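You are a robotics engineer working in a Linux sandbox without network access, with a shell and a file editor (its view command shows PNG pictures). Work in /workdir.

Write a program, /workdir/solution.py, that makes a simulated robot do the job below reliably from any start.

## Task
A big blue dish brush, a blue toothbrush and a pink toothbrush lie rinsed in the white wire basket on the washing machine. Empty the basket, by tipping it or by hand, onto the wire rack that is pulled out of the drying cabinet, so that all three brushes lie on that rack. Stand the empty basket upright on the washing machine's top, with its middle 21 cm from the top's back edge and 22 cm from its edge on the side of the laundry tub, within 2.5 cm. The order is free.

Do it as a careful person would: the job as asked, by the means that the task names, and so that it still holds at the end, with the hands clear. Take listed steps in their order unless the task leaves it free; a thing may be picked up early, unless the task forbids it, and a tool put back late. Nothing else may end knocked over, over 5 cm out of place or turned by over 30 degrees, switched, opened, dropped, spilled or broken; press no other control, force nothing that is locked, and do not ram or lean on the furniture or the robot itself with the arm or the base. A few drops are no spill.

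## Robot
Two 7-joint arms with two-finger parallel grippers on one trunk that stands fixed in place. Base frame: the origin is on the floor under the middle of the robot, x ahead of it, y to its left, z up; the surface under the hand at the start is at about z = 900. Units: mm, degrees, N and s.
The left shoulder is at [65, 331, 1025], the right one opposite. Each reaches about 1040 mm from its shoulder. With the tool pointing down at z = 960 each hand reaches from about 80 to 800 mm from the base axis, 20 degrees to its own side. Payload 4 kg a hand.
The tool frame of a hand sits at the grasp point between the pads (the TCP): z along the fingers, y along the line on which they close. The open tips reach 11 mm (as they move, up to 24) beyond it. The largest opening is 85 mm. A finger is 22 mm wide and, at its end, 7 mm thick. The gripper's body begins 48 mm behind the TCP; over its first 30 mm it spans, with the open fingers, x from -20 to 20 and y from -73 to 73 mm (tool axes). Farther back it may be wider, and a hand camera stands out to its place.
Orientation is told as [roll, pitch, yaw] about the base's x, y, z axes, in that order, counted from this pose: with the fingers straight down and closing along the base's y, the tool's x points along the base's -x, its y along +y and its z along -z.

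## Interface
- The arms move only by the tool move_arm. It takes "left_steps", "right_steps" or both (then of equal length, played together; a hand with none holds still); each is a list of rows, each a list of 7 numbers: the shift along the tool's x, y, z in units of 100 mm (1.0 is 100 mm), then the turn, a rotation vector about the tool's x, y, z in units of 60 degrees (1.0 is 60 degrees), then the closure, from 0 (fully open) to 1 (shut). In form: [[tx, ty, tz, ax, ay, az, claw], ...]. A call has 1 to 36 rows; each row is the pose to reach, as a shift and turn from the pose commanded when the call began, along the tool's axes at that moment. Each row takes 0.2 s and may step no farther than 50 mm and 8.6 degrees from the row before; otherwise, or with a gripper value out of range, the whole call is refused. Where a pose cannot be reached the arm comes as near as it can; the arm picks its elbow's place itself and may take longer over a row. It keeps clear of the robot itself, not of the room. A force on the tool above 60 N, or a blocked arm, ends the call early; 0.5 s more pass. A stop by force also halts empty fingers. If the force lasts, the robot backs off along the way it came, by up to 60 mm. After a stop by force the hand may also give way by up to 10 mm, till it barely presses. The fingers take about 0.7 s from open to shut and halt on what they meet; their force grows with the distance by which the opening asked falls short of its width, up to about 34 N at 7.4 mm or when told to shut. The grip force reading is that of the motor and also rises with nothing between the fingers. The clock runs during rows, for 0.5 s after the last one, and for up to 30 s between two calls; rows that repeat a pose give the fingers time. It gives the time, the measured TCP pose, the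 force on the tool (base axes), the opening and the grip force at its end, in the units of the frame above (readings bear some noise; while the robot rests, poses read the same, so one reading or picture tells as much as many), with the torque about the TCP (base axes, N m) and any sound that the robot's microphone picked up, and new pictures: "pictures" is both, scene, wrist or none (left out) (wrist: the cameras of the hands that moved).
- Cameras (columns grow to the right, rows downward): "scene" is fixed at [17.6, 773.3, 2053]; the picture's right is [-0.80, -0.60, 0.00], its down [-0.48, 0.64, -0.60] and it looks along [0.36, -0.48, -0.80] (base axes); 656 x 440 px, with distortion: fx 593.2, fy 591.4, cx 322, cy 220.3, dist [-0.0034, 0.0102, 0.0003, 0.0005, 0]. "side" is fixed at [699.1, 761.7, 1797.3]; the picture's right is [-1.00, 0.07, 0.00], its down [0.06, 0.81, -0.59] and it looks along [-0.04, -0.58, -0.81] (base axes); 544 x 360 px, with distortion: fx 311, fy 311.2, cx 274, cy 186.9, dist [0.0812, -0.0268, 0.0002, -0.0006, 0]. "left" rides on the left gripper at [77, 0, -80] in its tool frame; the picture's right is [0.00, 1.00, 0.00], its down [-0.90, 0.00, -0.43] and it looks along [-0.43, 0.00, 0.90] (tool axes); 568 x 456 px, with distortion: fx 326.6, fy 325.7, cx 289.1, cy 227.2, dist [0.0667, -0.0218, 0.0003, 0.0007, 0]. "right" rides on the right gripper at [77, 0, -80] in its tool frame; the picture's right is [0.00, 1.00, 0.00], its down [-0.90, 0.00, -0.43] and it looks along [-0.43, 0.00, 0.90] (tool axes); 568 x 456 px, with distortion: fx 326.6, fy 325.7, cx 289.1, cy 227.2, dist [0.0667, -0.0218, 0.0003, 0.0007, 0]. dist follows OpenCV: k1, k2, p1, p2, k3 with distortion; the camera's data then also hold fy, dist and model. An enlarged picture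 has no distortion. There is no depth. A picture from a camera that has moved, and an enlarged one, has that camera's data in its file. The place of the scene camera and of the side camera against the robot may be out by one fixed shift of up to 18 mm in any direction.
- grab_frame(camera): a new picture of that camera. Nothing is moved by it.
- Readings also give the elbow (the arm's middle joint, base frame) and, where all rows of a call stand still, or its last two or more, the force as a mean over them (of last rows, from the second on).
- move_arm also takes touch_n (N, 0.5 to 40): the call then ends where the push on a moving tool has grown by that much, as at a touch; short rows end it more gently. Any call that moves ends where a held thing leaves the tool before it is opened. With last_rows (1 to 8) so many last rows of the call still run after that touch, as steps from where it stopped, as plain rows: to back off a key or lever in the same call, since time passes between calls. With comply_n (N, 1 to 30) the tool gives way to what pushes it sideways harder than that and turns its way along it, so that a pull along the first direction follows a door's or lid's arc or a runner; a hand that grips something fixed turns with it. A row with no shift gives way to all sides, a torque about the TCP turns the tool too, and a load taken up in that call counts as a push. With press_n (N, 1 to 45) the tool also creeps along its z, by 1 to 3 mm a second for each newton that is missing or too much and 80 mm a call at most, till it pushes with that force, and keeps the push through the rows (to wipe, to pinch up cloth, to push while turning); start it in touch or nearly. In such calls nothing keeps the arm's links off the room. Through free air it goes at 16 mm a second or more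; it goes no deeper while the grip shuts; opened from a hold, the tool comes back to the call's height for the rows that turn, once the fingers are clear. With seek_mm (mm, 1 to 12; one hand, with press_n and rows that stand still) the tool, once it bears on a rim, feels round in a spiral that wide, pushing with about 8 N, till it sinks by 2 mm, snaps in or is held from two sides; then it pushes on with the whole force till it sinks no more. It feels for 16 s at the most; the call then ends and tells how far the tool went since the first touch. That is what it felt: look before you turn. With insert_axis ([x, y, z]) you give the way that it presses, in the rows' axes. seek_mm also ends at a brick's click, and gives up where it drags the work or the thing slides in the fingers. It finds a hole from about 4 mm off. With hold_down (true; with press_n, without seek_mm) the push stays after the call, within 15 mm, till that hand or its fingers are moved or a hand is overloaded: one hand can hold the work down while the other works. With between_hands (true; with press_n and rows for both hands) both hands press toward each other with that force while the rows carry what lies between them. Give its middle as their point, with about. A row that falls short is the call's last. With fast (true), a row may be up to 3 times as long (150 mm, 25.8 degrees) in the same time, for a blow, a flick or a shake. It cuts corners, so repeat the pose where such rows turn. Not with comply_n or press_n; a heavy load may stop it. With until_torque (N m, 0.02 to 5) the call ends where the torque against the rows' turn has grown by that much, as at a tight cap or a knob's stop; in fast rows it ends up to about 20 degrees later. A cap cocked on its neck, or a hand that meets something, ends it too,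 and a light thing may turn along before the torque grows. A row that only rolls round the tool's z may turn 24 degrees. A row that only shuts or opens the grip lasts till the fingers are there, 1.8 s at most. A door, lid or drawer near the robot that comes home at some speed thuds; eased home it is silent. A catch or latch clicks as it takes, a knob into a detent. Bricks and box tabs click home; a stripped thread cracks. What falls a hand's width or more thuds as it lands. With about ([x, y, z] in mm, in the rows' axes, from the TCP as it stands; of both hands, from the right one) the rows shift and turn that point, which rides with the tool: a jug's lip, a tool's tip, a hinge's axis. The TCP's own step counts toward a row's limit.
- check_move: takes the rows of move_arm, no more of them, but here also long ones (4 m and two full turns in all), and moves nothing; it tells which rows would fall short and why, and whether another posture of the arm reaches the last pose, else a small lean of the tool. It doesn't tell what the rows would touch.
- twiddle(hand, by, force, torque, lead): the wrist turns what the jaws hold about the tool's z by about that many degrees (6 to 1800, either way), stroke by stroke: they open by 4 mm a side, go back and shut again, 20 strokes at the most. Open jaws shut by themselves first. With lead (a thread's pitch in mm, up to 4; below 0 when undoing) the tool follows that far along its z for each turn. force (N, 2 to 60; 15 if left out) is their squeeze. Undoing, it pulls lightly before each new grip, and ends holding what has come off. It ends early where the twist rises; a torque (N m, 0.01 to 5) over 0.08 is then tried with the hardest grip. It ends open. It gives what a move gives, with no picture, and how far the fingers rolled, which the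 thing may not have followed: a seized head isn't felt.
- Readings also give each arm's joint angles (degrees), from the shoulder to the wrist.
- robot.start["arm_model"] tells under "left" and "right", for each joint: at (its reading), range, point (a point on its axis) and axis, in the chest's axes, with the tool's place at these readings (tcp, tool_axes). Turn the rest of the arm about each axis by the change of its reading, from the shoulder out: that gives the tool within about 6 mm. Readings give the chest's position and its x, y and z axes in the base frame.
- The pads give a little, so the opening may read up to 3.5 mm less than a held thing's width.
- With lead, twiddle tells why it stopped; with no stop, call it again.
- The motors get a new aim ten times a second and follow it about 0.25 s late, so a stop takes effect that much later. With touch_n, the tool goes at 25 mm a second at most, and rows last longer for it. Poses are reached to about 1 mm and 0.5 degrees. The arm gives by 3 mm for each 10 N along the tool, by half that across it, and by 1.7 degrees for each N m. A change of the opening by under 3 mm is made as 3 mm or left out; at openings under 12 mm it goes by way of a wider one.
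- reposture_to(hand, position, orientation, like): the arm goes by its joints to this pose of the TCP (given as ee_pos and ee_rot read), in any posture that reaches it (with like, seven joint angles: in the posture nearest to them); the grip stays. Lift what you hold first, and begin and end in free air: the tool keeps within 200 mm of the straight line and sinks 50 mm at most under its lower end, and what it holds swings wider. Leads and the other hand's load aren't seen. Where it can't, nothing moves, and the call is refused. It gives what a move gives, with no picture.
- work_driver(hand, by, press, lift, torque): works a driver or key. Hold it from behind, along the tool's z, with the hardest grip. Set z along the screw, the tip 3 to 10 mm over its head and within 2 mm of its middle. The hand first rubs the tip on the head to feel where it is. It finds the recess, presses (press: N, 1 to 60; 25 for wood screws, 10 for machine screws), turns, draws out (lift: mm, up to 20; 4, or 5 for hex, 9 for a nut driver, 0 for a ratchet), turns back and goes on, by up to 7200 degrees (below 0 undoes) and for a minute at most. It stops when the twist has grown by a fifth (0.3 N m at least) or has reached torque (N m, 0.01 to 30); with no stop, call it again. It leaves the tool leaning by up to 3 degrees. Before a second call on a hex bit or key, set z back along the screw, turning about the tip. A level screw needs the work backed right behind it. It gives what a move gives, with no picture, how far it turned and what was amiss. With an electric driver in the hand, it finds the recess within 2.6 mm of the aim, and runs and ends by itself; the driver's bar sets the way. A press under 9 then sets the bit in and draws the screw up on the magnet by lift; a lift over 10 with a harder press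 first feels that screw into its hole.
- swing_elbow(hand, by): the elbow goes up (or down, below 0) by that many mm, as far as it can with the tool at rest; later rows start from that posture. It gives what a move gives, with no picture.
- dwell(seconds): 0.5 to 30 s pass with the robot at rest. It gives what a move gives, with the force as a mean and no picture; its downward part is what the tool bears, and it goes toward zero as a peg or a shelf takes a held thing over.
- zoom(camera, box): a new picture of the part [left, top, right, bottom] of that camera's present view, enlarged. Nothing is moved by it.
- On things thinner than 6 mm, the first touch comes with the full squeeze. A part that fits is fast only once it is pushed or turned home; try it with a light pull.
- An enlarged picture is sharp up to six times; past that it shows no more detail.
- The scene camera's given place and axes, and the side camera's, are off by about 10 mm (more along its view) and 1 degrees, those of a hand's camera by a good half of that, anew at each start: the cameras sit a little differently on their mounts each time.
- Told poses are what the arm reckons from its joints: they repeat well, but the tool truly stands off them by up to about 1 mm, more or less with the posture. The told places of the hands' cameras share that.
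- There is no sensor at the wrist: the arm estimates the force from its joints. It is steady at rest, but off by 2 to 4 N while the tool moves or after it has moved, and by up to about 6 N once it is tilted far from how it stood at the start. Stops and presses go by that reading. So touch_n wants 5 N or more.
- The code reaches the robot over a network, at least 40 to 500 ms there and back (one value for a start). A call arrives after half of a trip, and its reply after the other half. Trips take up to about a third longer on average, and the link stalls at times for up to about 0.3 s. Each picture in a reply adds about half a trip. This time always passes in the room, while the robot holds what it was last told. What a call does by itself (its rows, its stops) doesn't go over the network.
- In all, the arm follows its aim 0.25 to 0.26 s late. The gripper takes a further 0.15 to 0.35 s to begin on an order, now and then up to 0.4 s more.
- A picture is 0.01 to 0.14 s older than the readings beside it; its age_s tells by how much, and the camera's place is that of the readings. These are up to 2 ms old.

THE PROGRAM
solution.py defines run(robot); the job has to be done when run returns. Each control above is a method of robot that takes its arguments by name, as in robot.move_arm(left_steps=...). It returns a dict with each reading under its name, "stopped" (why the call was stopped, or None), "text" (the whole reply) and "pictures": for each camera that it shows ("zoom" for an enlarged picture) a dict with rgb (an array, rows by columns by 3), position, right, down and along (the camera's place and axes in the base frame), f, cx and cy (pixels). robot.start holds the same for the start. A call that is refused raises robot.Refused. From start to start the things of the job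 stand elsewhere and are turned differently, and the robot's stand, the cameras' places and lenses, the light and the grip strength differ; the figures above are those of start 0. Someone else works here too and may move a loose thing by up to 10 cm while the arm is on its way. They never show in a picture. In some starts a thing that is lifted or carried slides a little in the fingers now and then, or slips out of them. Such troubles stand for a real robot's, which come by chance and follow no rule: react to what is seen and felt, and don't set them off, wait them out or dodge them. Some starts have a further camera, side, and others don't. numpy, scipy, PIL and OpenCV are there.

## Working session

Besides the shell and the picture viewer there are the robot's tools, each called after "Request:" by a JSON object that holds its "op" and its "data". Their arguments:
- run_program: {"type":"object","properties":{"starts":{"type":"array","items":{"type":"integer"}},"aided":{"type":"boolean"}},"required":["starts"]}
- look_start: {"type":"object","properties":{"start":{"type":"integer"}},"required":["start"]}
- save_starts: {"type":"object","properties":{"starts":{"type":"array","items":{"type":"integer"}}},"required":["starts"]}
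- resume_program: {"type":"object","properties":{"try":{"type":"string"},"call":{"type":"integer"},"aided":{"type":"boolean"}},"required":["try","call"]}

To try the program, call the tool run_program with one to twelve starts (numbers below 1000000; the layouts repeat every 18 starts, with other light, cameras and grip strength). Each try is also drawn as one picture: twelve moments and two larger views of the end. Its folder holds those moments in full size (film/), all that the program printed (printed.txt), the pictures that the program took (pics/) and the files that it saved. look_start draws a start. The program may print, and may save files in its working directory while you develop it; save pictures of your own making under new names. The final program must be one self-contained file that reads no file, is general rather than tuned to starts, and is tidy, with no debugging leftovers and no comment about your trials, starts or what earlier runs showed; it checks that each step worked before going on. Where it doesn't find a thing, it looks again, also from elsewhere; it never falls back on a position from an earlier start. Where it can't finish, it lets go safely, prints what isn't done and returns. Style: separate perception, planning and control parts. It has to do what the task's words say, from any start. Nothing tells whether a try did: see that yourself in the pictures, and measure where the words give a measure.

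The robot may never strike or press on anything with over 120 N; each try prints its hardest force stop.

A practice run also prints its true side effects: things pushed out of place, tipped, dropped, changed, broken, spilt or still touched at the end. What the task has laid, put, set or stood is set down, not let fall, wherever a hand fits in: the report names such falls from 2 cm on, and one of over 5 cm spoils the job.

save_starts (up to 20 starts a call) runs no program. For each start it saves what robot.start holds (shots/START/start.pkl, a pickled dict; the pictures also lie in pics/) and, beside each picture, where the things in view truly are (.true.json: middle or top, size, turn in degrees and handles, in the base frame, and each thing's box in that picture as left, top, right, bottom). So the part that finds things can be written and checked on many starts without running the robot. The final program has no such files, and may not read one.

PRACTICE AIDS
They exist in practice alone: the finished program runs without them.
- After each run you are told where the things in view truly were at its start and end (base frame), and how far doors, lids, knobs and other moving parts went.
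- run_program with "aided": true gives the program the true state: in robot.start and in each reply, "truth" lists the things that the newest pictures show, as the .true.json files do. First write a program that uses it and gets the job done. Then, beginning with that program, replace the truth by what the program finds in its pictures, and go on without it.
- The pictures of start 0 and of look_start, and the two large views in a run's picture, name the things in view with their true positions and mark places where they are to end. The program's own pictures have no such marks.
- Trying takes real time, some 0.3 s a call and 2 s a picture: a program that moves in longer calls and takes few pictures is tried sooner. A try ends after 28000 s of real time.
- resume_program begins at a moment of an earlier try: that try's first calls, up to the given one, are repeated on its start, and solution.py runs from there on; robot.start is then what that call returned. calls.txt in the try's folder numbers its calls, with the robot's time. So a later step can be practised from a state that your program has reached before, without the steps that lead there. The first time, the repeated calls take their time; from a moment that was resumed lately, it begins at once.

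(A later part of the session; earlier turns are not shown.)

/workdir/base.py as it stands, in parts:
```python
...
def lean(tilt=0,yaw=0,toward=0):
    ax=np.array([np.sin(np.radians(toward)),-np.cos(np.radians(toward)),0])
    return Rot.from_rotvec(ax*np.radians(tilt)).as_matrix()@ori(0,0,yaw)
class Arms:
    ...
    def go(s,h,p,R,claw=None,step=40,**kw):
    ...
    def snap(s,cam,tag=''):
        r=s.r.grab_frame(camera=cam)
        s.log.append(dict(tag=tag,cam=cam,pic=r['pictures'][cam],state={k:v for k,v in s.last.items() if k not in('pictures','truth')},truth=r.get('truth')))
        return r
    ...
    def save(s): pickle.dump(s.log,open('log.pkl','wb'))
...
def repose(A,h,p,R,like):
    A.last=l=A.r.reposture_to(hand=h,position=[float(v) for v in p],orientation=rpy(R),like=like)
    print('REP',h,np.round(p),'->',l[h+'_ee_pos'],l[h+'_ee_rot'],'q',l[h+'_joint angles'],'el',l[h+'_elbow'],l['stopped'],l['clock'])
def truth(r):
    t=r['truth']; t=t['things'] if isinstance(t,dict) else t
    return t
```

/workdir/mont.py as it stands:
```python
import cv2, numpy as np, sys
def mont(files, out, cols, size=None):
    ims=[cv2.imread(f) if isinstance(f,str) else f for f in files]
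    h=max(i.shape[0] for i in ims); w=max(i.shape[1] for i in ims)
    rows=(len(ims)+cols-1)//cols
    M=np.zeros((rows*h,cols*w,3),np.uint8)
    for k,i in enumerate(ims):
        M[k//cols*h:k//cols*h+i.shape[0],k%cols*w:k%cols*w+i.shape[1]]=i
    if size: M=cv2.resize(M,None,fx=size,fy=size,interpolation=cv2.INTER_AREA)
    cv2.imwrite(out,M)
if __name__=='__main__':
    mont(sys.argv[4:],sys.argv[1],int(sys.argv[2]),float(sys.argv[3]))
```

View /workdir/v/a.png

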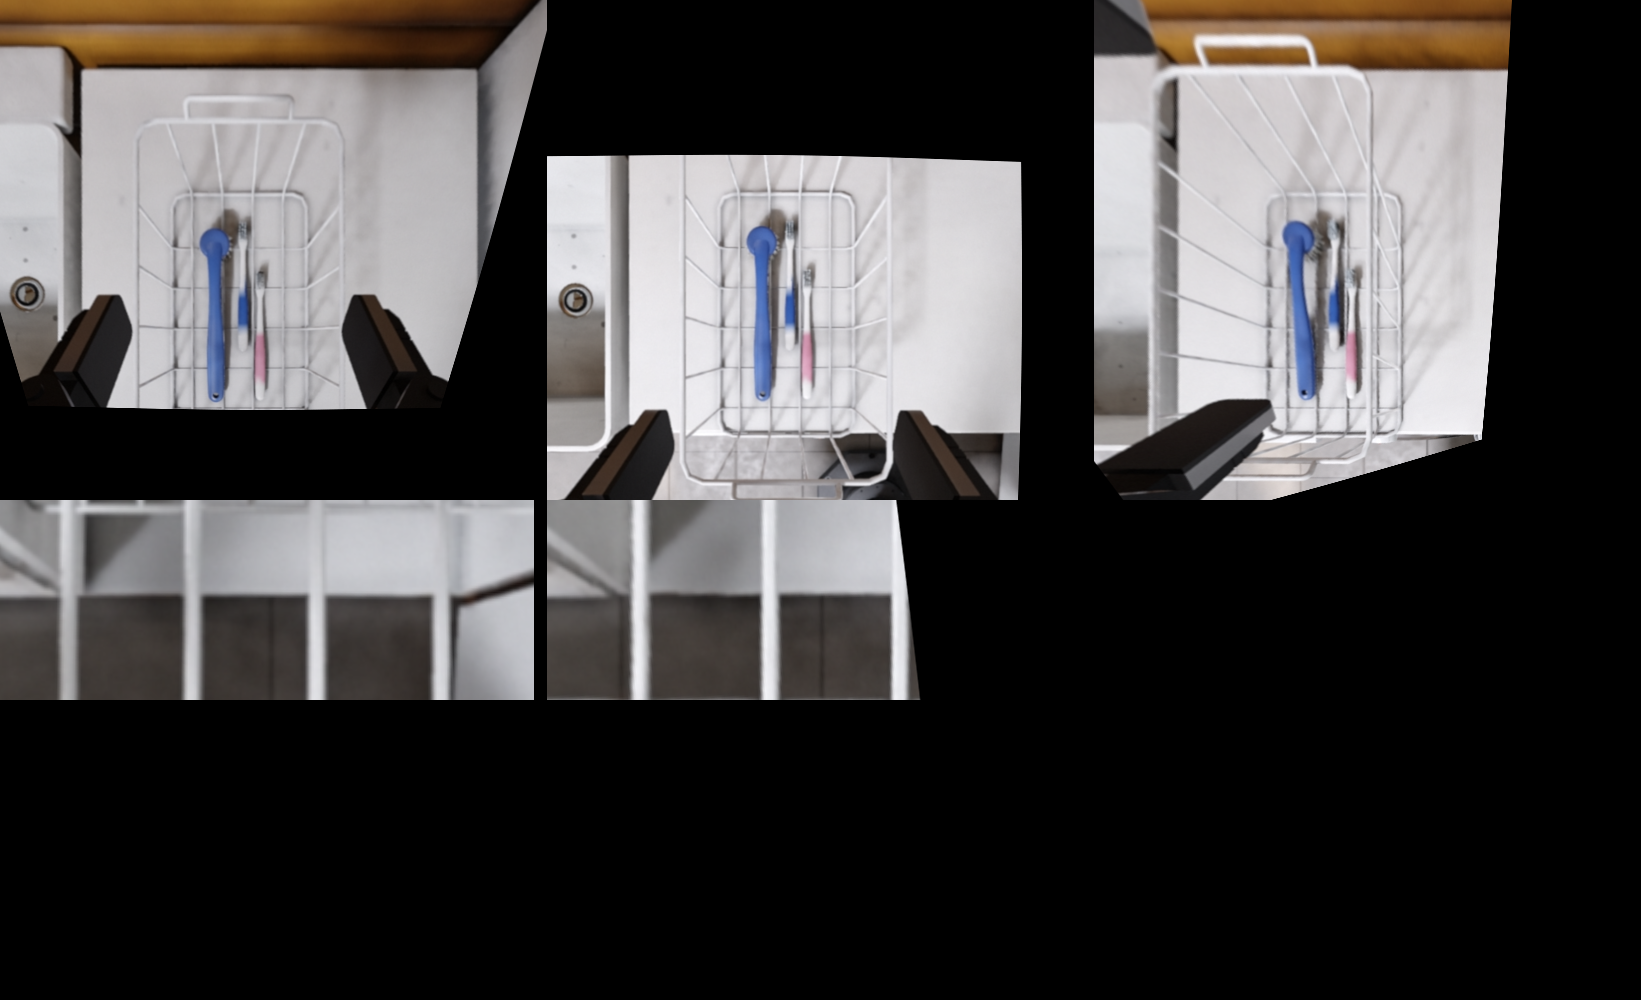

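```bash
cd /workdir
cat > ex4.py <<'E'
def run(robot):
    A=Arms(robot)
    T={t['name']:t for t in truth(robot.start)}
    b=np.array(T['freezer basket']['centre']); b[2]=0; C=np.array(T['washing machine top']['top'])-[275,300,850]
    repose(A,'right',[230,-330,1510],lean(55,0),[0,-25,0,50,0,100,170])
    repose(A,'left',[430,300,1200],lean(50,180),[0,-15,0,105,0,40,0])
    A.snap('left','S1')
    A.go('left',C+[-170,-60,1130],lean(40,105,-75)); A.snap('left','R0')
    A.go('left',C+[-170,-200,1080],lean(15,180,-60)); A.snap('left','R1')
    A.go('left',C+[-170,-200,1080],lean(10,50,-60)); A.snap('left','R2'); A.snap('scene')
    A.go('left',C+[-140,150,1130],lean(20,140,-30))
    A.go('left',b+[-60,0,1150],lean(25,180)); A.snap('left','B0')
    A.go('left',C+[130,380,1180],lean(45,180)); A.snap('left','W0')
    A.go('left',C+[130,520,1180],lean(35,200)); A.snap('left','W1')
    A.save()
E
cat base.py ex4.py > solution.py
```

```text
(no output)
```

Request:
{"op": "run_program", "data": {"starts": [1,3,7,9,10,11], "aided": true}}

```text
start 1: the program ran to its end; ended at 32 s after 17 calls; force stops 0; side effects: none; picture: runs/006_start1/film.png
truly, at the start (base frame, mm): dish brush middle [658.0, 289.0, 876.0], turned 0.0 degrees; top of the middle drying rack top [420.0, -285.0, 900.0], turned -90.0 degrees; toothbrush middle [628.0, 224.0, 864.0], turned 0.0 degrees; toothbrush middle [698.0, 249.0, 864.0], turned 0.0 degrees; freezer basket middle [658.0, 254.0, 935.0], turned -90.0 degrees; washing machine top top [775.0, 300.0, 850.0], turned -90.0 degrees; middle drying rack middle [420.0, -285.0, 896.0], slid to 360.0 (shut 0.0, open 360.0); washing machine program dial middle [486.0, 305.0, 776.0], turned to 0.0 degrees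 (shut 0.0, open 315.0); washing machine soap drawer middle [577.0, 485.0, 770.0], slid to 0.0 (shut 0.0, open 200.0); washing machine start button middle [494.0, 45.0, 760.0], slid to -0.0 (shut 0.0, open 2.0); washing machine power button middle [494.0, 150.0, 760.0], slid to -0.0 (shut 0.0, open 2.0)
truly, at the end (base frame, mm): dish brush middle [658.0, 289.0, 876.0], turned 0.0 degrees; top of the middle drying rack top [420.0, -285.0, 900.0], turned -90.0 degrees; toothbrush middle [628.0, 224.0, 864.0], turned 0.0 degrees; toothbrush middle [698.0, 249.0, 864.0], turned 0.0 degrees; freezer basket middle [658.0, 254.0, 935.0], turned -90.0 degrees; washing machine top top [775.0, 300.0, 850.0], turned -90.0 degrees; folded hand towel middle [970.0, 535.0, 1407.0], turned -90.0 degrees; washing machine soap drawer middle [577.0, 485.0, 770.0], slid to 0.0 (shut 0.0, open 200.0); laundry tablet middle [907.0, 259.0, 1389.0], turned -78.0 degrees
truly, parts that move: middle drying rack slides from 0 (shut) to 360 (open) mm: 360 at the start, 360 to 360 on the way, 360 at the end; washing machine program dial turns from 0 (shut) to 315 (open) degrees: 0 at the start, 0 to 0 on the way, 0 at the end; washing machine soap drawer slides from 0 (shut) to 200 (open) mm: 0 at the start, 0 to 0 on the way, 0 at the end; washing machine start button slides from 0 (shut) to 2 (open) mm: -0 at the start, -0 to -0 on the way, -0 at the end; washing machine power button slides from 0 (shut) to 2 (open) mm: -0 at the start, -0 to -0 on the way, -0 at the end; drying cabinet door turns from 0 (shut) to 86 (open) degrees: 86 at the start, 86 to 86 on the way, 86 at the end
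REP right [ 230 -330 1510] -> [230.4, -330.4, 1510.5] [0.0, -55.0, 0.0] q [8.1, -28.1, -2.4, 49.8, 7.9, 103.7, 175.0] el [-136.0, -363.0, 1396.0] None 2.7
REP left [ 430  300 1200] -> [430.6, 299.7, 1200.3] [-0.3, 50.0, 179.8] q [-10.1, -25.6, -10.8, 116.0, -5.0, 39.3, 0.7] el [-120.8, 303.0, 1403.9] None 11.1
left [ 330.  -60. 1130.] -> [330.4, -59.1, 1131.4] [-0.2, 40.3, 105.1] w 85.2 F [1.4, -1.0, -0.7] T [-0.08, -0.28, 0.04] q [35.3, -1.5, -6.3, 105.9, -30.4, 44.3, 49.2] el [53.9, 341.1, 1444.9] None
left [ 330. -200. 1080.] -> [328.7, -200.1, 1079.7] [12.9, 7.4, -179.4] w 85.2 F [-0.1, -0.6, 0.6] T [0.03, -0.12, 0.08] q [66.2, 28.5, 5.1, 64.3, -2.0, 72.5, -61.5] el [145.9, 148.1, 1394.0] None
left [ 330. -200. 1080.] -> [329.1, -200.1, 1080.2] [-9.6, 3.6, 49.4] w 85.2 F [-0.3, -1.7, 1.9] T [0.22, -0.22, 0.0] q [52.5, 34.2, -22.6, 56.2, 14.3, 81.6, 59.0] el [207.1, 147.9, 1374.1] None
left [ 360.  150. 1130.] -> [358.9, 148.8, 1129.8] [-3.7, 19.5, 139.6] w 85.2 F [-0.2, -0.2, 2.0] T [0.11, -0.05, 0.01] q [26.0, -9.4, -4.5, 102.8, -0.3, 66.8, 9.2] el [0.1, 365.1, 1440.1] None
left [ 598.  254. 1150.] -> [597.5, 253.6, 1150.8] [0.1, 24.8, 179.9] w 85.2 F [-1.0, -0.5, 0.0] T [0.12, -0.35, -0.09] q [18.7, 13.6, 11.3, 76.9, 0.7, 65.1, -8.3] el [157.2, 303.1, 1433.0] None
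left [ 630.  380. 1180.] -> [630.0, 380.7, 1179.3] [0.0, 45.1, -179.9] w 85.2 F [-0.3, -0.4, 1.4] T [0.29, -0.12, -0.15] q [3.9, 5.6, 13.8, 92.9, -12.9, 37.5, 16.3] el [103.0, 333.2, 1443.0] None
left [ 630.  520. 1180.] -> [629.0, 520.7, 1180.9] [13.3, 32.5, -156.3] w 85.2 F [1.1, -1.4, 2.5] T [0.33, 0.04, -0.16] q [-12.0, 17.0, 20.6, 72.4, -25.7, 62.4, 16.5] el [181.0, 361.9, 1426.9] None

start 3: the program ran to its end; ended at 29 s after 17 calls; force stops 0; side effects: none; picture: runs/006_start3/film.png
truly, at the start (base frame, mm): dish brush middle [688.0, 208.0, 876.0], turned 0.0 degrees; top of the middle drying rack top [420.0, -335.0, 900.0], turned -90.0 degrees; toothbrush middle [658.0, 143.0, 864.0], turned 0.0 degrees; toothbrush middle [728.0, 168.0, 864.0], turned 0.0 degrees; freezer basket middle [688.0, 173.0, 935.0], turned -90.0 degrees; washing machine top top [775.0, 250.0, 850.0], turned -90.0 degrees; washing machine program dial middle [486.0, 255.0, 776.0], turned to 0.0 degrees (shut 0.0, open 315.0); middle drying rack middle [420.0, -335.0, 896.0], slid to 360.0 (shut 0.0, open 360.0); washing machine power button middle [494.0, 100.0, 760.0], slid to -0.0 (shut 0.0, open 2.0); washing machine start button middle [494.0, -5.0, 760.0], slid to -0.0 (shut 0.0, open 2.0); washing machine soap drawer middle [577.0, 435.0, 770.0], slid to 0.0 (shut 0.0, open 200.0)
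truly, at the end (base frame, mm): dish brush middle [688.0, 208.0, 876.0], turned 0.0 degrees; top of the middle drying rack top [420.0, -335.0, 900.0], turned -90.0 degrees; toothbrush middle [658.0, 143.0, 864.0], turned 0.0 degrees; toothbrush middle [728.0, 168.0, 864.0], turned 0.0 degrees; freezer basket middle [688.0, 173.0, 935.0], turned -90.0 degrees; washing machine top top [775.0, 250.0, 850.0], turned -90.0 degrees; folded hand towel middle [970.0, 485.0, 1407.0], turned -90.0 degrees; washing machine soap drawer middle [577.0, 435.0, 770.0], slid to 0.0 (shut 0.0, open 200.0); laundry tablet middle [907.0, 209.0, 1389.0], turned -78.0 degrees
truly, parts that move: washing machine program dial turns from 0 (shut) to 315 (open) degrees: 0 at the start, 0 to 0 on the way, 0 at the end; middle drying rack slides from 0 (shut) to 360 (open) mm: 360 at the start, 360 to 360 on the way, 360 at the end; washing machine power button slides from 0 (shut) to 2 (open) mm: -0 at the start, -0 to -0 on the way, -0 at the end; washing machine start button slides from 0 (shut) to 2 (open) mm: -0 at the start, -0 to -0 on the way, -0 at the end; washing machine soap drawer slides from 0 (shut) to 200 (open) mm: 0 at the start, 0 to 0 on the way, 0 at the end; drying cabinet door turns from 0 (shut) to 86 (open) degrees: 86 at the start, 86 to 86 on the way, 86 at the end
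REP right [ 230 -330 1510] -> [229.3, -330.0, 1510.0] [0.1, -55.0, 0.2] q [8.2, -28.1, -2.3, 49.7, 7.8, 103.8, 175.2] el [-136.1, -363.9, 1395.9] None 2.4
REP left [ 430  300 1200] -> [429.9, 300.0, 1199.8] [-0.4, 49.9, 179.7] q [-10.4, -25.7, -10.8, 116.0, -5.3, 39.4, 1.2] el [-120.9, 302.2, 1403.8] None 10.8
left [ 330. -110. 1130.] -> [330.3, -110.1, 1131.7] [0.1, 40.3, 104.9] w 85.1 F [0.0, -1.2, 2.5] T [0.43, 0.08, -0.05] q [30.0, 4.2, -19.5, 100.3, -23.5, 41.1, 39.1] el [88.0, 320.9, 1445.1] None
left [ 330. -250. 1080.] -> [329.4, -250.5, 1079.8] [13.1, 7.5, -178.9] w 85.1 F [-0.7, 0.4, 2.8] T [0.02, -0.11, -0.03] q [69.1, 35.6, 7.6, 52.4, -3.5, 77.2, -63.5] el [153.0, 103.1, 1367.0] None
left [ 330. -250. 1080.] -> [330.5, -249.7, 1080.0] [-9.5, 3.3, 49.6] w 85.1 F [0.7, 0.7, 2.7] T [-0.1, 0.16, -0.05] q [59.3, 41.9, -17.6, 41.2, 13.8, 88.3, 59.3] el [208.1, 93.0, 1339.0] None
left [ 360.  100. 1130.] -> [359.9, 100.8, 1130.6] [-3.2, 19.8, 139.8] w 85.1 F [0.3, -1.1, 3.1] T [0.31, 0.13, 0.09] q [37.2, -5.5, -2.2, 99.6, 3.0, 66.2, -0.5] el [31.0, 358.9, 1444.1] None
left [ 628.  173. 1150.] -> [629.4, 171.1, 1150.5] [-0.3, 24.8, 179.5] w 85.1 F [0.1, 0.1, 2.5] T [-0.22, -0.04, 0.11] q [28.0, 21.4, 13.4, 66.3, 2.3, 69.0, -16.5] el [199.0, 261.9, 1415.9] None
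left [ 630.  330. 1180.] -> [628.2, 329.9, 1180.9] [-0.2, 45.0, 179.8] w 85.1 F [0.7, -1.8, 2.9] T [0.08, -0.02, 0.23] q [14.2, 5.0, 16.0, 93.3, -3.5, 37.0, 3.2] el [98.1, 326.1, 1444.0] None
left [ 630.  470. 1180.] -> [630.4, 469.5, 1180.7] [13.5, 33.0, -156.1] w 85.1 F [-0.6, 0.7, 2.5] T [-0.15, -0.09, 0.08] q [-3.4, 14.0, 22.4, 76.7, -22.0, 58.6, 9.9] el [164.0, 341.9, 1431.9] None

start 7: the program ran to its end; ended at 34 s after 17 calls; force stops 0; side effects: none; picture: runs/006_start7/film.png
truly, at the start (base frame, mm): dish brush middle [762.0, 422.0, 876.0], turned 0.0 degrees; top of the middle drying rack top [420.0, -235.0, 900.0], turned -90.0 degrees; toothbrush middle [732.0, 357.0, 864.0], turned 0.0 degrees; toothbrush middle [802.0, 382.0, 864.0], turned 0.0 degrees; freezer basket middle [762.0, 387.0, 935.0], turned -90.0 degrees; washing machine top top [775.0, 350.0, 850.0], turned -90.0 degrees; middle drying rack middle [420.0, -235.0, 896.0], slid to 360.0 (shut 0.0, open 360.0); washing machine program dial middle [486.0, 355.0, 776.0], turned to 0.0 degrees (shut 0.0, open 315.0); washing machine start button middle [494.0, 95.0, 760.0], slid to -0.0 (shut 0.0, open 2.0); washing machine soap drawer middle [577.0, 535.0, 770.0], slid to 0.0 (shut 0.0, open 200.0); washing machine power button middle [494.0, 200.0, 760.0], slid to -0.0 (shut 0.0, open 2.0)
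truly, at the end (base frame, mm): dish brush middle [762.0, 422.0, 876.0], turned 0.0 degrees; top of the middle drying rack top [420.0, -235.0, 900.0], turned -90.0 degrees; toothbrush middle [732.0, 357.0, 864.0], turned 0.0 degrees; toothbrush middle [802.0, 382.0, 864.0], turned 0.0 degrees; freezer basket middle [762.0, 387.0, 935.0], turned -90.0 degrees; washing machine top top [775.0, 350.0, 850.0], turned -90.0 degrees; folded hand towel middle [970.0, 585.0, 1407.0], turned -90.0 degrees; washing machine soap drawer middle [577.0, 535.0, 770.0], slid to 0.0 (shut 0.0, open 200.0); laundry tablet middle [907.0, 309.0, 1389.0], turned -78.0 degrees
truly, parts that move: middle drying rack slides from 0 (shut) to 360 (open) mm: 360 at the start, 360 to 360 on the way, 360 at the end; washing machine program dial turns from 0 (shut) to 315 (open) degrees: 0 at the start, 0 to 0 on the way, 0 at the end; washing machine start button slides from 0 (shut) to 2 (open) mm: -0 at the start, -0 to -0 on the way, -0 at the end; washing machine soap drawer slides from 0 (shut) to 200 (open) mm: 0 at the start, 0 to 0 on the way, 0 at the end; washing machine power button slides from 0 (shut) to 2 (open) mm: -0 at the start, -0 to -0 on the way, -0 at the end; drying cabinet door turns from 0 (shut) to 86 (open) degrees: 86 at the start, 86 to 86 on the way, 86 at the end
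REP right [ 230 -330 1510] -> [229.4, -330.1, 1509.8] [-0.3, -54.9, 0.1] q [8.1, -28.1, -2.7, 49.7, 8.3, 103.9, 174.9] el [-136.0, -362.9, 1395.9] None 3.0
REP left [ 430  300 1200] -> [429.9, 300.4, 1200.3] [-0.2, 49.9, 179.9] q [-9.9, -25.6, -10.5, 115.9, -4.9, 39.5, 0.7] el [-120.9, 303.9, 1403.9] None 12.0
left [ 330.  -10. 1130.] -> [329.9, -11.3, 1130.5] [0.1, 40.1, 105.2] w 85.1 F [0.4, 0.5, -0.1] T [-0.07, 0.16, -0.13] q [39.3, -5.7, 4.6, 109.8, -33.2, 48.4, 56.6] el [30.9, 360.1, 1444.0] None
left [ 330. -150. 1080.] -> [329.1, -149.5, 1078.8] [12.9, 7.5, -179.3] w 85.1 F [0.5, 1.3, 0.1] T [-0.16, -0.02, 0.1] q [60.1, 22.1, -0.9, 74.7, 0.7, 68.3, -60.9] el [143.1, 195.8, 1414.9] None
left [ 330. -150. 1080.] -> [331.0, -149.4, 1081.1] [-9.4, 3.5, 49.6] w 85.1 F [-0.1, -0.2, 0.7] T [-0.05, -0.12, -0.11] q [44.7, 28.4, -28.1, 66.7, 14.7, 77.9, 59.6] el [204.9, 195.0, 1396.1] None
left [ 360.  200. 1130.] -> [358.4, 200.3, 1129.4] [-3.4, 19.9, 139.7] w 85.1 F [0.3, 0.2, -0.6] T [0.02, 0.11, 0.02] q [13.0, -12.9, -4.9, 105.5, -5.8, 67.6, 23.1] el [-30.9, 355.9, 1435.0] None
left [ 702.  387. 1150.] -> [703.6, 386.0, 1150.8] [-0.4, 24.9, 179.6] w 85.1 F [-1.9, 1.9, 0.1] T [-0.39, -0.27, 0.07] q [0.2, 29.0, 13.1, 54.2, -10.7, 72.9, 11.1] el [265.8, 335.0, 1391.9] None
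left [ 630.  430. 1180.] -> [629.0, 429.4, 1179.1] [0.1, 45.2, -179.8] w 85.1 F [-0.2, 1.3, -0.9] T [0.05, -0.01, 0.1] q [-7.3, 6.9, 10.1, 91.5, -20.8, 39.5, 27.7] el [111.0, 341.9, 1442.2] None
left [ 630.  570. 1180.] -> [630.7, 570.1, 1180.4] [13.9, 32.6, -156.1] w 85.1 F [0.2, 1.4, 1.7] T [-0.06, 0.06, -0.01] q [-21.2, 20.6, 17.0, 67.3, -28.6, 65.6, 21.4] el [197.8, 388.9, 1418.0] None

start 9: the program ran to its end; ended at 35 s after 17 calls; force stops 0; side effects: none; picture: runs/006_start9/film.png
truly, at the start (base frame, mm): dish brush middle [652.0, 261.0, 876.0], turned 0.0 degrees; top of the middle drying rack top [420.0, -235.0, 900.0], turned -90.0 degrees; toothbrush middle [622.0, 196.0, 864.0], turned 0.0 degrees; toothbrush middle [692.0, 221.0, 864.0], turned 0.0 degrees; freezer basket middle [652.0, 226.0, 935.0], turned -90.0 degrees; washing machine top top [775.0, 350.0, 850.0], turned -90.0 degrees; middle drying rack middle [420.0, -235.0, 896.0], slid to 360.0 (shut 0.0, open 360.0); washing machine program dial middle [486.0, 355.0, 776.0], turned to 0.0 degrees (shut 0.0, open 315.0); washing machine soap drawer middle [577.0, 536.0, 770.0], slid to 0.0 (shut 0.0, open 200.0); washing machine start button middle [494.0, 95.0, 760.0], slid to -0.0 (shut 0.0, open 2.0); washing machine power button middle [494.0, 200.0, 760.0], slid to -0.0 (shut 0.0, open 2.0)
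truly, at the end (base frame, mm): dish brush middle [652.0, 261.0, 876.0], turned 0.0 degrees; top of the middle drying rack top [420.0, -235.0, 900.0], turned -90.0 degrees; toothbrush middle [622.0, 196.0, 864.0], turned 0.0 degrees; toothbrush middle [692.0, 221.0, 864.0], turned 0.0 degrees; freezer basket middle [652.0, 226.0, 935.0], turned -90.0 degrees; washing machine top top [775.0, 350.0, 850.0], turned -90.0 degrees; folded hand towel middle [970.0, 585.0, 1407.0], turned -90.0 degrees; washing machine soap drawer middle [577.0, 536.0, 770.0], slid to 0.0 (shut 0.0, open 200.0); laundry tablet middle [907.0, 309.0, 1389.0], turned -78.0 degrees
truly, parts that move: middle drying rack slides from 0 (shut) to 360 (open) mm: 360 at the start, 360 to 360 on the way, 360 at the end; washing machine program dial turns from 0 (shut) to 315 (open) degrees: 0 at the start, 0 to 0 on the way, 0 at the end; washing machine soap drawer slides from 0 (shut) to 200 (open) mm: 0 at the start, 0 to 0 on the way, 0 at the end; washing machine start button slides from 0 (shut) to 2 (open) mm: -0 at the start, -0 to -0 on the way, -0 at the end; washing machine power button slides from 0 (shut) to 2 (open) mm: -0 at the start, -0 to -0 on the way, -0 at the end; drying cabinet door turns from 0 (shut) to 86 (open) degrees: 86 at the start, 86 to 86 on the way, 86 at the end
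REP right [ 230 -330 1510] -> [229.6, -330.2, 1510.2] [-0.3, -54.9, 0.4] q [8.1, -28.0, -2.5, 49.6, 8.1, 104.0, 175.2] el [-135.0, -363.1, 1396.0] None 2.8
REP left [ 430  300 1200] -> [430.1, 300.0, 1200.5] [0.0, 49.9, 180.0] q [-9.4, -25.6, -10.2, 115.9, -4.8, 39.4, 0.5] el [-121.2, 305.9, 1404.0] None 11.8
left [ 330.  -10. 1130.] -> [330.3, -10.4, 1129.2] [-0.4, 40.0, 104.6] w 85.2 F [0.4, 0.7, 3.2] T [-0.19, 0.25, -0.01] q [39.5, -5.7, 4.9, 109.9, -33.1, 48.3, 57.0] el [32.1, 360.0, 1443.8] None
left [ 330. -150. 1080.] -> [329.3, -150.2, 1080.4] [13.0, 7.5, -179.1] w 85.2 F [0.5, -0.2, 0.7] T [-0.17, 0.41, 0.19] q [60.2, 22.1, -0.8, 74.3, 0.7, 68.6, -61.2] el [142.9, 195.0, 1415.1] None
left [ 330. -150. 1080.] -> [330.4, -149.2, 1079.8] [-9.5, 3.7, 49.8] w 85.2 F [-0.2, 0.6, 0.7] T [-0.3, 0.12, 0.21] q [44.5, 28.3, -28.1, 67.2, 14.4, 77.4, 59.4] el [204.0, 197.1, 1397.1] None
left [ 360.  200. 1130.] -> [360.0, 200.0, 1131.7] [-3.4, 19.5, 139.6] w 85.2 F [-0.1, -0.2, 1.0] T [-0.17, 0.06, -0.28] q [13.0, -12.4, -5.0, 104.7, -5.6, 68.4, 23.0] el [-27.1, 356.2, 1435.9] None
left [ 592.  226. 1150.] -> [592.7, 225.2, 1148.9] [-0.1, 24.9, -180.0] w 85.2 F [0.9, 0.4, 0.1] T [-0.46, 0.35, 0.1] q [12.0, 14.1, -3.5, 76.5, 8.0, 65.5, -17.0] el [160.9, 314.0, 1432.9] None
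left [ 630.  430. 1180.] -> [630.5, 427.8, 1181.6] [-0.3, 45.2, 179.6] w 85.2 F [-0.3, 0.9, 0.5] T [-0.36, 0.19, 0.32] q [-14.4, 7.2, 1.6, 90.6, -18.0, 39.6, 25.6] el [110.1, 348.0, 1442.0] None
left [ 630.  570. 1180.] -> [629.5, 569.7, 1179.8] [13.8, 32.3, -156.0] w 85.2 F [1.0, 0.2, 0.4] T [-0.31, 0.35, 0.02] q [-24.5, 20.4, 11.7, 67.2, -25.7, 65.0, 19.6] el [191.9, 396.0, 1419.1] None

start 10: the program ran to its end; ended at 39 s after 17 calls; force stops 0; side effects: none; picture: runs/006_start10/film.png
truly, at the start (base frame, mm): dish brush middle [739.0, 200.0, 876.0], turned 0.0 degrees; top of the middle drying rack top [420.0, -235.0, 900.0], turned -90.0 degrees; toothbrush middle [709.0, 135.0, 864.0], turned 0.0 degrees; toothbrush middle [779.0, 160.0, 864.0], turned 0.0 degrees; freezer basket middle [739.0, 165.0, 935.0], turned -90.0 degrees; washing machine top top [775.0, 350.0, 850.0], turned -90.0 degrees; middle drying rack middle [420.0, -235.0, 896.0], slid to 360.0 (shut 0.0, open 360.0); washing machine power button middle [494.0, 200.0, 760.0], slid to -0.0 (shut 0.0, open 2.0); washing machine program dial middle [486.0, 355.0, 776.0], turned to 0.0 degrees (shut 0.0, open 315.0); washing machine start button middle [494.0, 95.0, 760.0], slid to -0.0 (shut 0.0, open 2.0)
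truly, at the end (base frame, mm): dish brush middle [739.0, 200.0, 876.0], turned 0.0 degrees; top of the middle drying rack top [420.0, -235.0, 900.0], turned -90.0 degrees; toothbrush middle [709.0, 135.0, 864.0], turned 0.0 degrees; toothbrush middle [779.0, 160.0, 864.0], turned 0.0 degrees; freezer basket middle [739.0, 165.0, 935.0], turned -90.0 degrees; washing machine top top [775.0, 350.0, 850.0], turned -90.0 degrees; folded hand towel middle [970.0, 585.0, 1407.0], turned -90.0 degrees; washing machine soap drawer middle [577.0, 535.0, 770.0], slid to 0.0 (shut 0.0, open 200.0); laundry tablet middle [907.0, 309.0, 1389.0], turned -78.0 degrees
truly, parts that move: middle drying rack slides from 0 (shut) to 360 (open) mm: 360 at the start, 360 to 360 on the way, 360 at the end; washing machine power button slides from 0 (shut) to 2 (open) mm: -0 at the start, -0 to -0 on the way, -0 at the end; washing machine program dial turns from 0 (shut) to 315 (open) degrees: 0 at the start, 0 to 0 on the way, 0 at the end; washing machine start button slides from 0 (shut) to 2 (open) mm: -0 at the start, -0 to -0 on the way, -0 at the end; drying cabinet door turns from 0 (shut) to 86 (open) degrees: 86 at the start, 86 to 86 on the way, 86 at the end; top drying rack slides from 0 (shut) to 360 (open) mm: 0 at the start, 0 to 0 on the way, 0 at the end; washing machine soap drawer slides from 0 (shut) to 200 (open) mm: 0 at the start, 0 to 0 on the way, 0 at the end
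REP right [ 230 -330 1510] -> [229.7, -329.9, 1510.0] [0.2, -54.9, -0.3] q [8.3, -28.0, -2.6, 49.7, 8.2, 103.9, 174.7] el [-135.0, -363.9, 1396.0] None 2.8
REP left [ 430  300 1200] -> [430.1, 299.8, 1200.0] [0.2, 49.8, -179.7] q [-10.8, -25.6, -10.9, 115.8, -5.8, 39.6, 1.3] el [-120.9, 300.9, 1404.2] None 11.0
left [ 330.  -10. 1130.] -> [329.3, -9.9, 1129.1] [-0.5, 40.0, 104.4] w 85.2 F [0.4, -0.5, 0.8] T [-0.03, -0.01, 0.27] q [38.1, -5.8, 3.7, 110.1, -33.4, 48.3, 57.5] el [30.1, 360.1, 1443.1] None
left [ 330. -150. 1080.] -> [329.7, -149.8, 1080.1] [13.1, 7.4, -179.2] w 85.2 F [1.9, -1.2, -0.5] T [0.06, 0.43, -0.12] q [59.9, 22.0, -1.1, 74.5, 0.6, 68.4, -60.9] el [144.2, 196.0, 1415.0] None
left [ 330. -150. 1080.] -> [329.9, -149.4, 1079.4] [-9.2, 3.2, 49.8] w 85.2 F [0.8, -2.9, 0.1] T [0.54, 0.24, 0.15] q [44.9, 28.6, -28.2, 66.7, 15.0, 78.2, 59.1] el [205.2, 194.3, 1396.1] None
left [ 360.  200. 1130.] -> [359.9, 200.6, 1129.7] [-3.1, 19.7, 140.0] w 85.2 F [0.3, -3.0, 0.2] T [0.38, 0.0, 0.22] q [12.5, -12.5, -5.0, 105.2, -6.0, 67.9, 23.2] el [-27.9, 355.0, 1434.9] None
left [ 679.  165. 1150.] -> [679.2, 162.0, 1150.0] [0.0, 25.1, 179.4] w 85.2 F [0.8, -2.1, -0.1] T [0.14, 0.23, 0.35] q [19.0, 28.9, 0.5, 54.3, 7.7, 72.9, -18.7] el [254.1, 268.8, 1392.9] None
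left [ 630.  430. 1180.] -> [628.4, 429.0, 1180.8] [-0.4, 45.0, 179.9] w 85.2 F [0.4, -1.7, -1.2] T [0.17, 0.15, 0.41] q [-14.5, 6.9, 1.5, 90.9, -17.4, 39.4, 25.0] el [108.0, 348.0, 1442.2] None
left [ 630.  570. 1180.] -> [630.4, 570.0, 1181.2] [13.5, 32.6, -155.9] w 85.2 F [1.1, -3.1, 1.4] T [0.4, 0.47, 0.32] q [-26.0, 20.2, 8.8, 67.2, -23.9, 64.2, 18.4] el [189.0, 399.0, 1419.1] None

start 11: the program ran to its end; ended at 36 s after 17 calls; force stops 0; side effects: none; picture: runs/006_start11/film.png
truly, at the start (base frame, mm): dish brush middle [652.0, 270.0, 876.0], turned 0.0 degrees; top of the middle drying rack top [420.0, -285.0, 900.0], turned -90.0 degrees; toothbrush middle [622.0, 205.0, 864.0], turned 0.0 degrees; toothbrush middle [692.0, 230.0, 864.0], turned 0.0 degrees; freezer basket middle [652.0, 235.0, 935.0], turned -90.0 degrees; washing machine top top [775.0, 300.0, 850.0], turned -90.0 degrees; middle drying rack middle [420.0, -285.0, 896.0], slid to 360.0 (shut 0.0, open 360.0); washing machine start button middle [494.0, 45.0, 760.0], slid to -0.0 (shut 0.0, open 2.0); washing machine program dial middle [486.0, 305.0, 776.0], turned to 0.0 degrees (shut 0.0, open 315.0); washing machine soap drawer middle [577.0, 485.0, 770.0], slid to 0.0 (shut 0.0, open 200.0); washing machine power button middle [494.0, 150.0, 760.0], slid to -0.0 (shut 0.0, open 2.0); top drying rack middle [780.0, -285.0, 1296.0], slid to 0.0 (shut 0.0, open 360.0)
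truly, at the end (base frame, mm): dish brush middle [652.0, 270.0, 876.0], turned 0.0 degrees; top of the middle drying rack top [420.0, -285.0, 900.0], turned -90.0 degrees; toothbrush middle [622.0, 205.0, 864.0], turned 0.0 degrees; toothbrush middle [692.0, 230.0, 864.0], turned 0.0 degrees; freezer basket middle [652.0, 235.0, 935.0], turned -90.0 degrees; washing machine top top [775.0, 300.0, 850.0], turned -90.0 degrees; folded hand towel middle [970.0, 535.0, 1407.0], turned -90.0 degrees; washing machine soap drawer middle [577.0, 485.0, 770.0], slid to 0.0 (shut 0.0, open 200.0); laundry tablet middle [907.0, 259.0, 1389.0], turned -78.0 degrees
truly, parts that move: middle drying rack slides from 0 (shut) to 360 (open) mm: 360 at the start, 360 to 360 on the way, 360 at the end; washing machine start button slides from 0 (shut) to 2 (open) mm: -0 at the start, -0 to -0 on the way, -0 at the end; washing machine program dial turns from 0 (shut) to 315 (open) degrees: 0 at the start, 0 to 0 on the way, 0 at the end; washing machine soap drawer slides from 0 (shut) to 200 (open) mm: 0 at the start, 0 to 0 on the way, 0 at the end; washing machine power button slides from 0 (shut) to 2 (open) mm: -0 at the start, -0 to -0 on the way, -0 at the end; top drying rack slides from 0 (shut) to 360 (open) mm: 0 at the start, 0 to 0 on the way, 0 at the end; drying cabinet door turns from 0 (shut) to 86 (open) degrees: 86 at the start, 86 to 86 on the way, 86 at the end
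REP right [ 230 -330 1510] -> [229.2, -330.1, 1510.7] [0.3, -55.0, -0.3] q [8.4, -28.1, -2.5, 49.6, 8.1, 103.9, 174.7] el [-135.9, -363.9, 1396.1] None 3.2
REP left [ 430  300 1200] -> [430.2, 300.4, 1199.8] [-0.2, 49.9, 179.9] q [-9.5, -25.6, -10.4, 115.9, -4.4, 39.3, 0.1] el [-120.8, 305.0, 1404.0] None 11.7
left [ 330.  -60. 1130.] -> [329.6, -60.8, 1130.5] [-0.1, 39.9, 104.7] w 85.3 F [1.2, -0.7, -0.3] T [0.19, -0.14, 0.01] q [35.8, -1.1, -6.0, 105.3, -30.1, 44.9, 49.1] el [55.8, 339.1, 1444.9] None
left [ 330. -200. 1080.] -> [330.2, -200.3, 1080.9] [13.0, 7.4, -178.7] w 85.3 F [0.0, -1.0, 0.6] T [0.08, -0.19, 0.11] q [65.9, 28.5, 4.6, 64.1, -1.6, 72.5, -62.3] el [147.1, 147.8, 1394.0] None
left [ 330. -200. 1080.] -> [330.2, -199.7, 1080.0] [-9.7, 3.5, 49.5] w 85.3 F [0.2, 1.1, -0.6] T [-0.28, -0.27, 0.03] q [53.2, 33.9, -21.0, 56.3, 13.4, 81.3, 59.5] el [203.9, 147.0, 1375.0] None
left [ 360.  150. 1130.] -> [360.5, 150.9, 1129.9] [-3.3, 19.9, 139.4] w 85.3 F [0.8, -0.2, 0.1] T [-0.01, -0.24, 0.12] q [27.1, -9.6, -2.6, 103.0, -0.9, 66.4, 10.4] el [0.2, 367.1, 1439.9] None
left [ 592.  235. 1150.] -> [592.6, 234.3, 1149.7] [-0.1, 25.0, 179.8] w 85.3 F [1.3, 0.5, 0.0] T [-0.12, -0.01, 0.15] q [18.0, 13.5, 6.4, 77.3, 4.1, 64.9, -12.9] el [155.8, 305.0, 1434.2] None
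left [ 630.  380. 1180.] -> [629.0, 379.8, 1181.1] [-0.1, 45.0, 179.9] w 85.3 F [0.6, 0.2, 2.0] T [-0.07, 0.02, 0.19] q [0.6, 5.6, 9.9, 92.5, -11.7, 37.9, 15.2] el [101.8, 334.8, 1443.0] None
left [ 630.  520. 1180.] -> [629.1, 520.8, 1179.3] [13.4, 32.6, -156.0] w 85.3 F [0.5, -0.1, 0.8] T [0.02, -0.06, 0.17] q [-12.4, 16.9, 19.9, 72.8, -25.4, 61.9, 16.1] el [179.9, 362.2, 1427.1] None
```

```bash
cd /workdir
python3 - <<'E'
import pickle, cv2
from mont import mont
ims=[]
for s in (1,9,10):
    L=pickle.load(open(f'runs/006_start{s}/log.pkl','rb'))
    ims+=[l['pic']['rgb'][:,:,::-1] for l in L]
mont(ims,'v/a.png',6,0.5)
E
```

```text
(no output)
```

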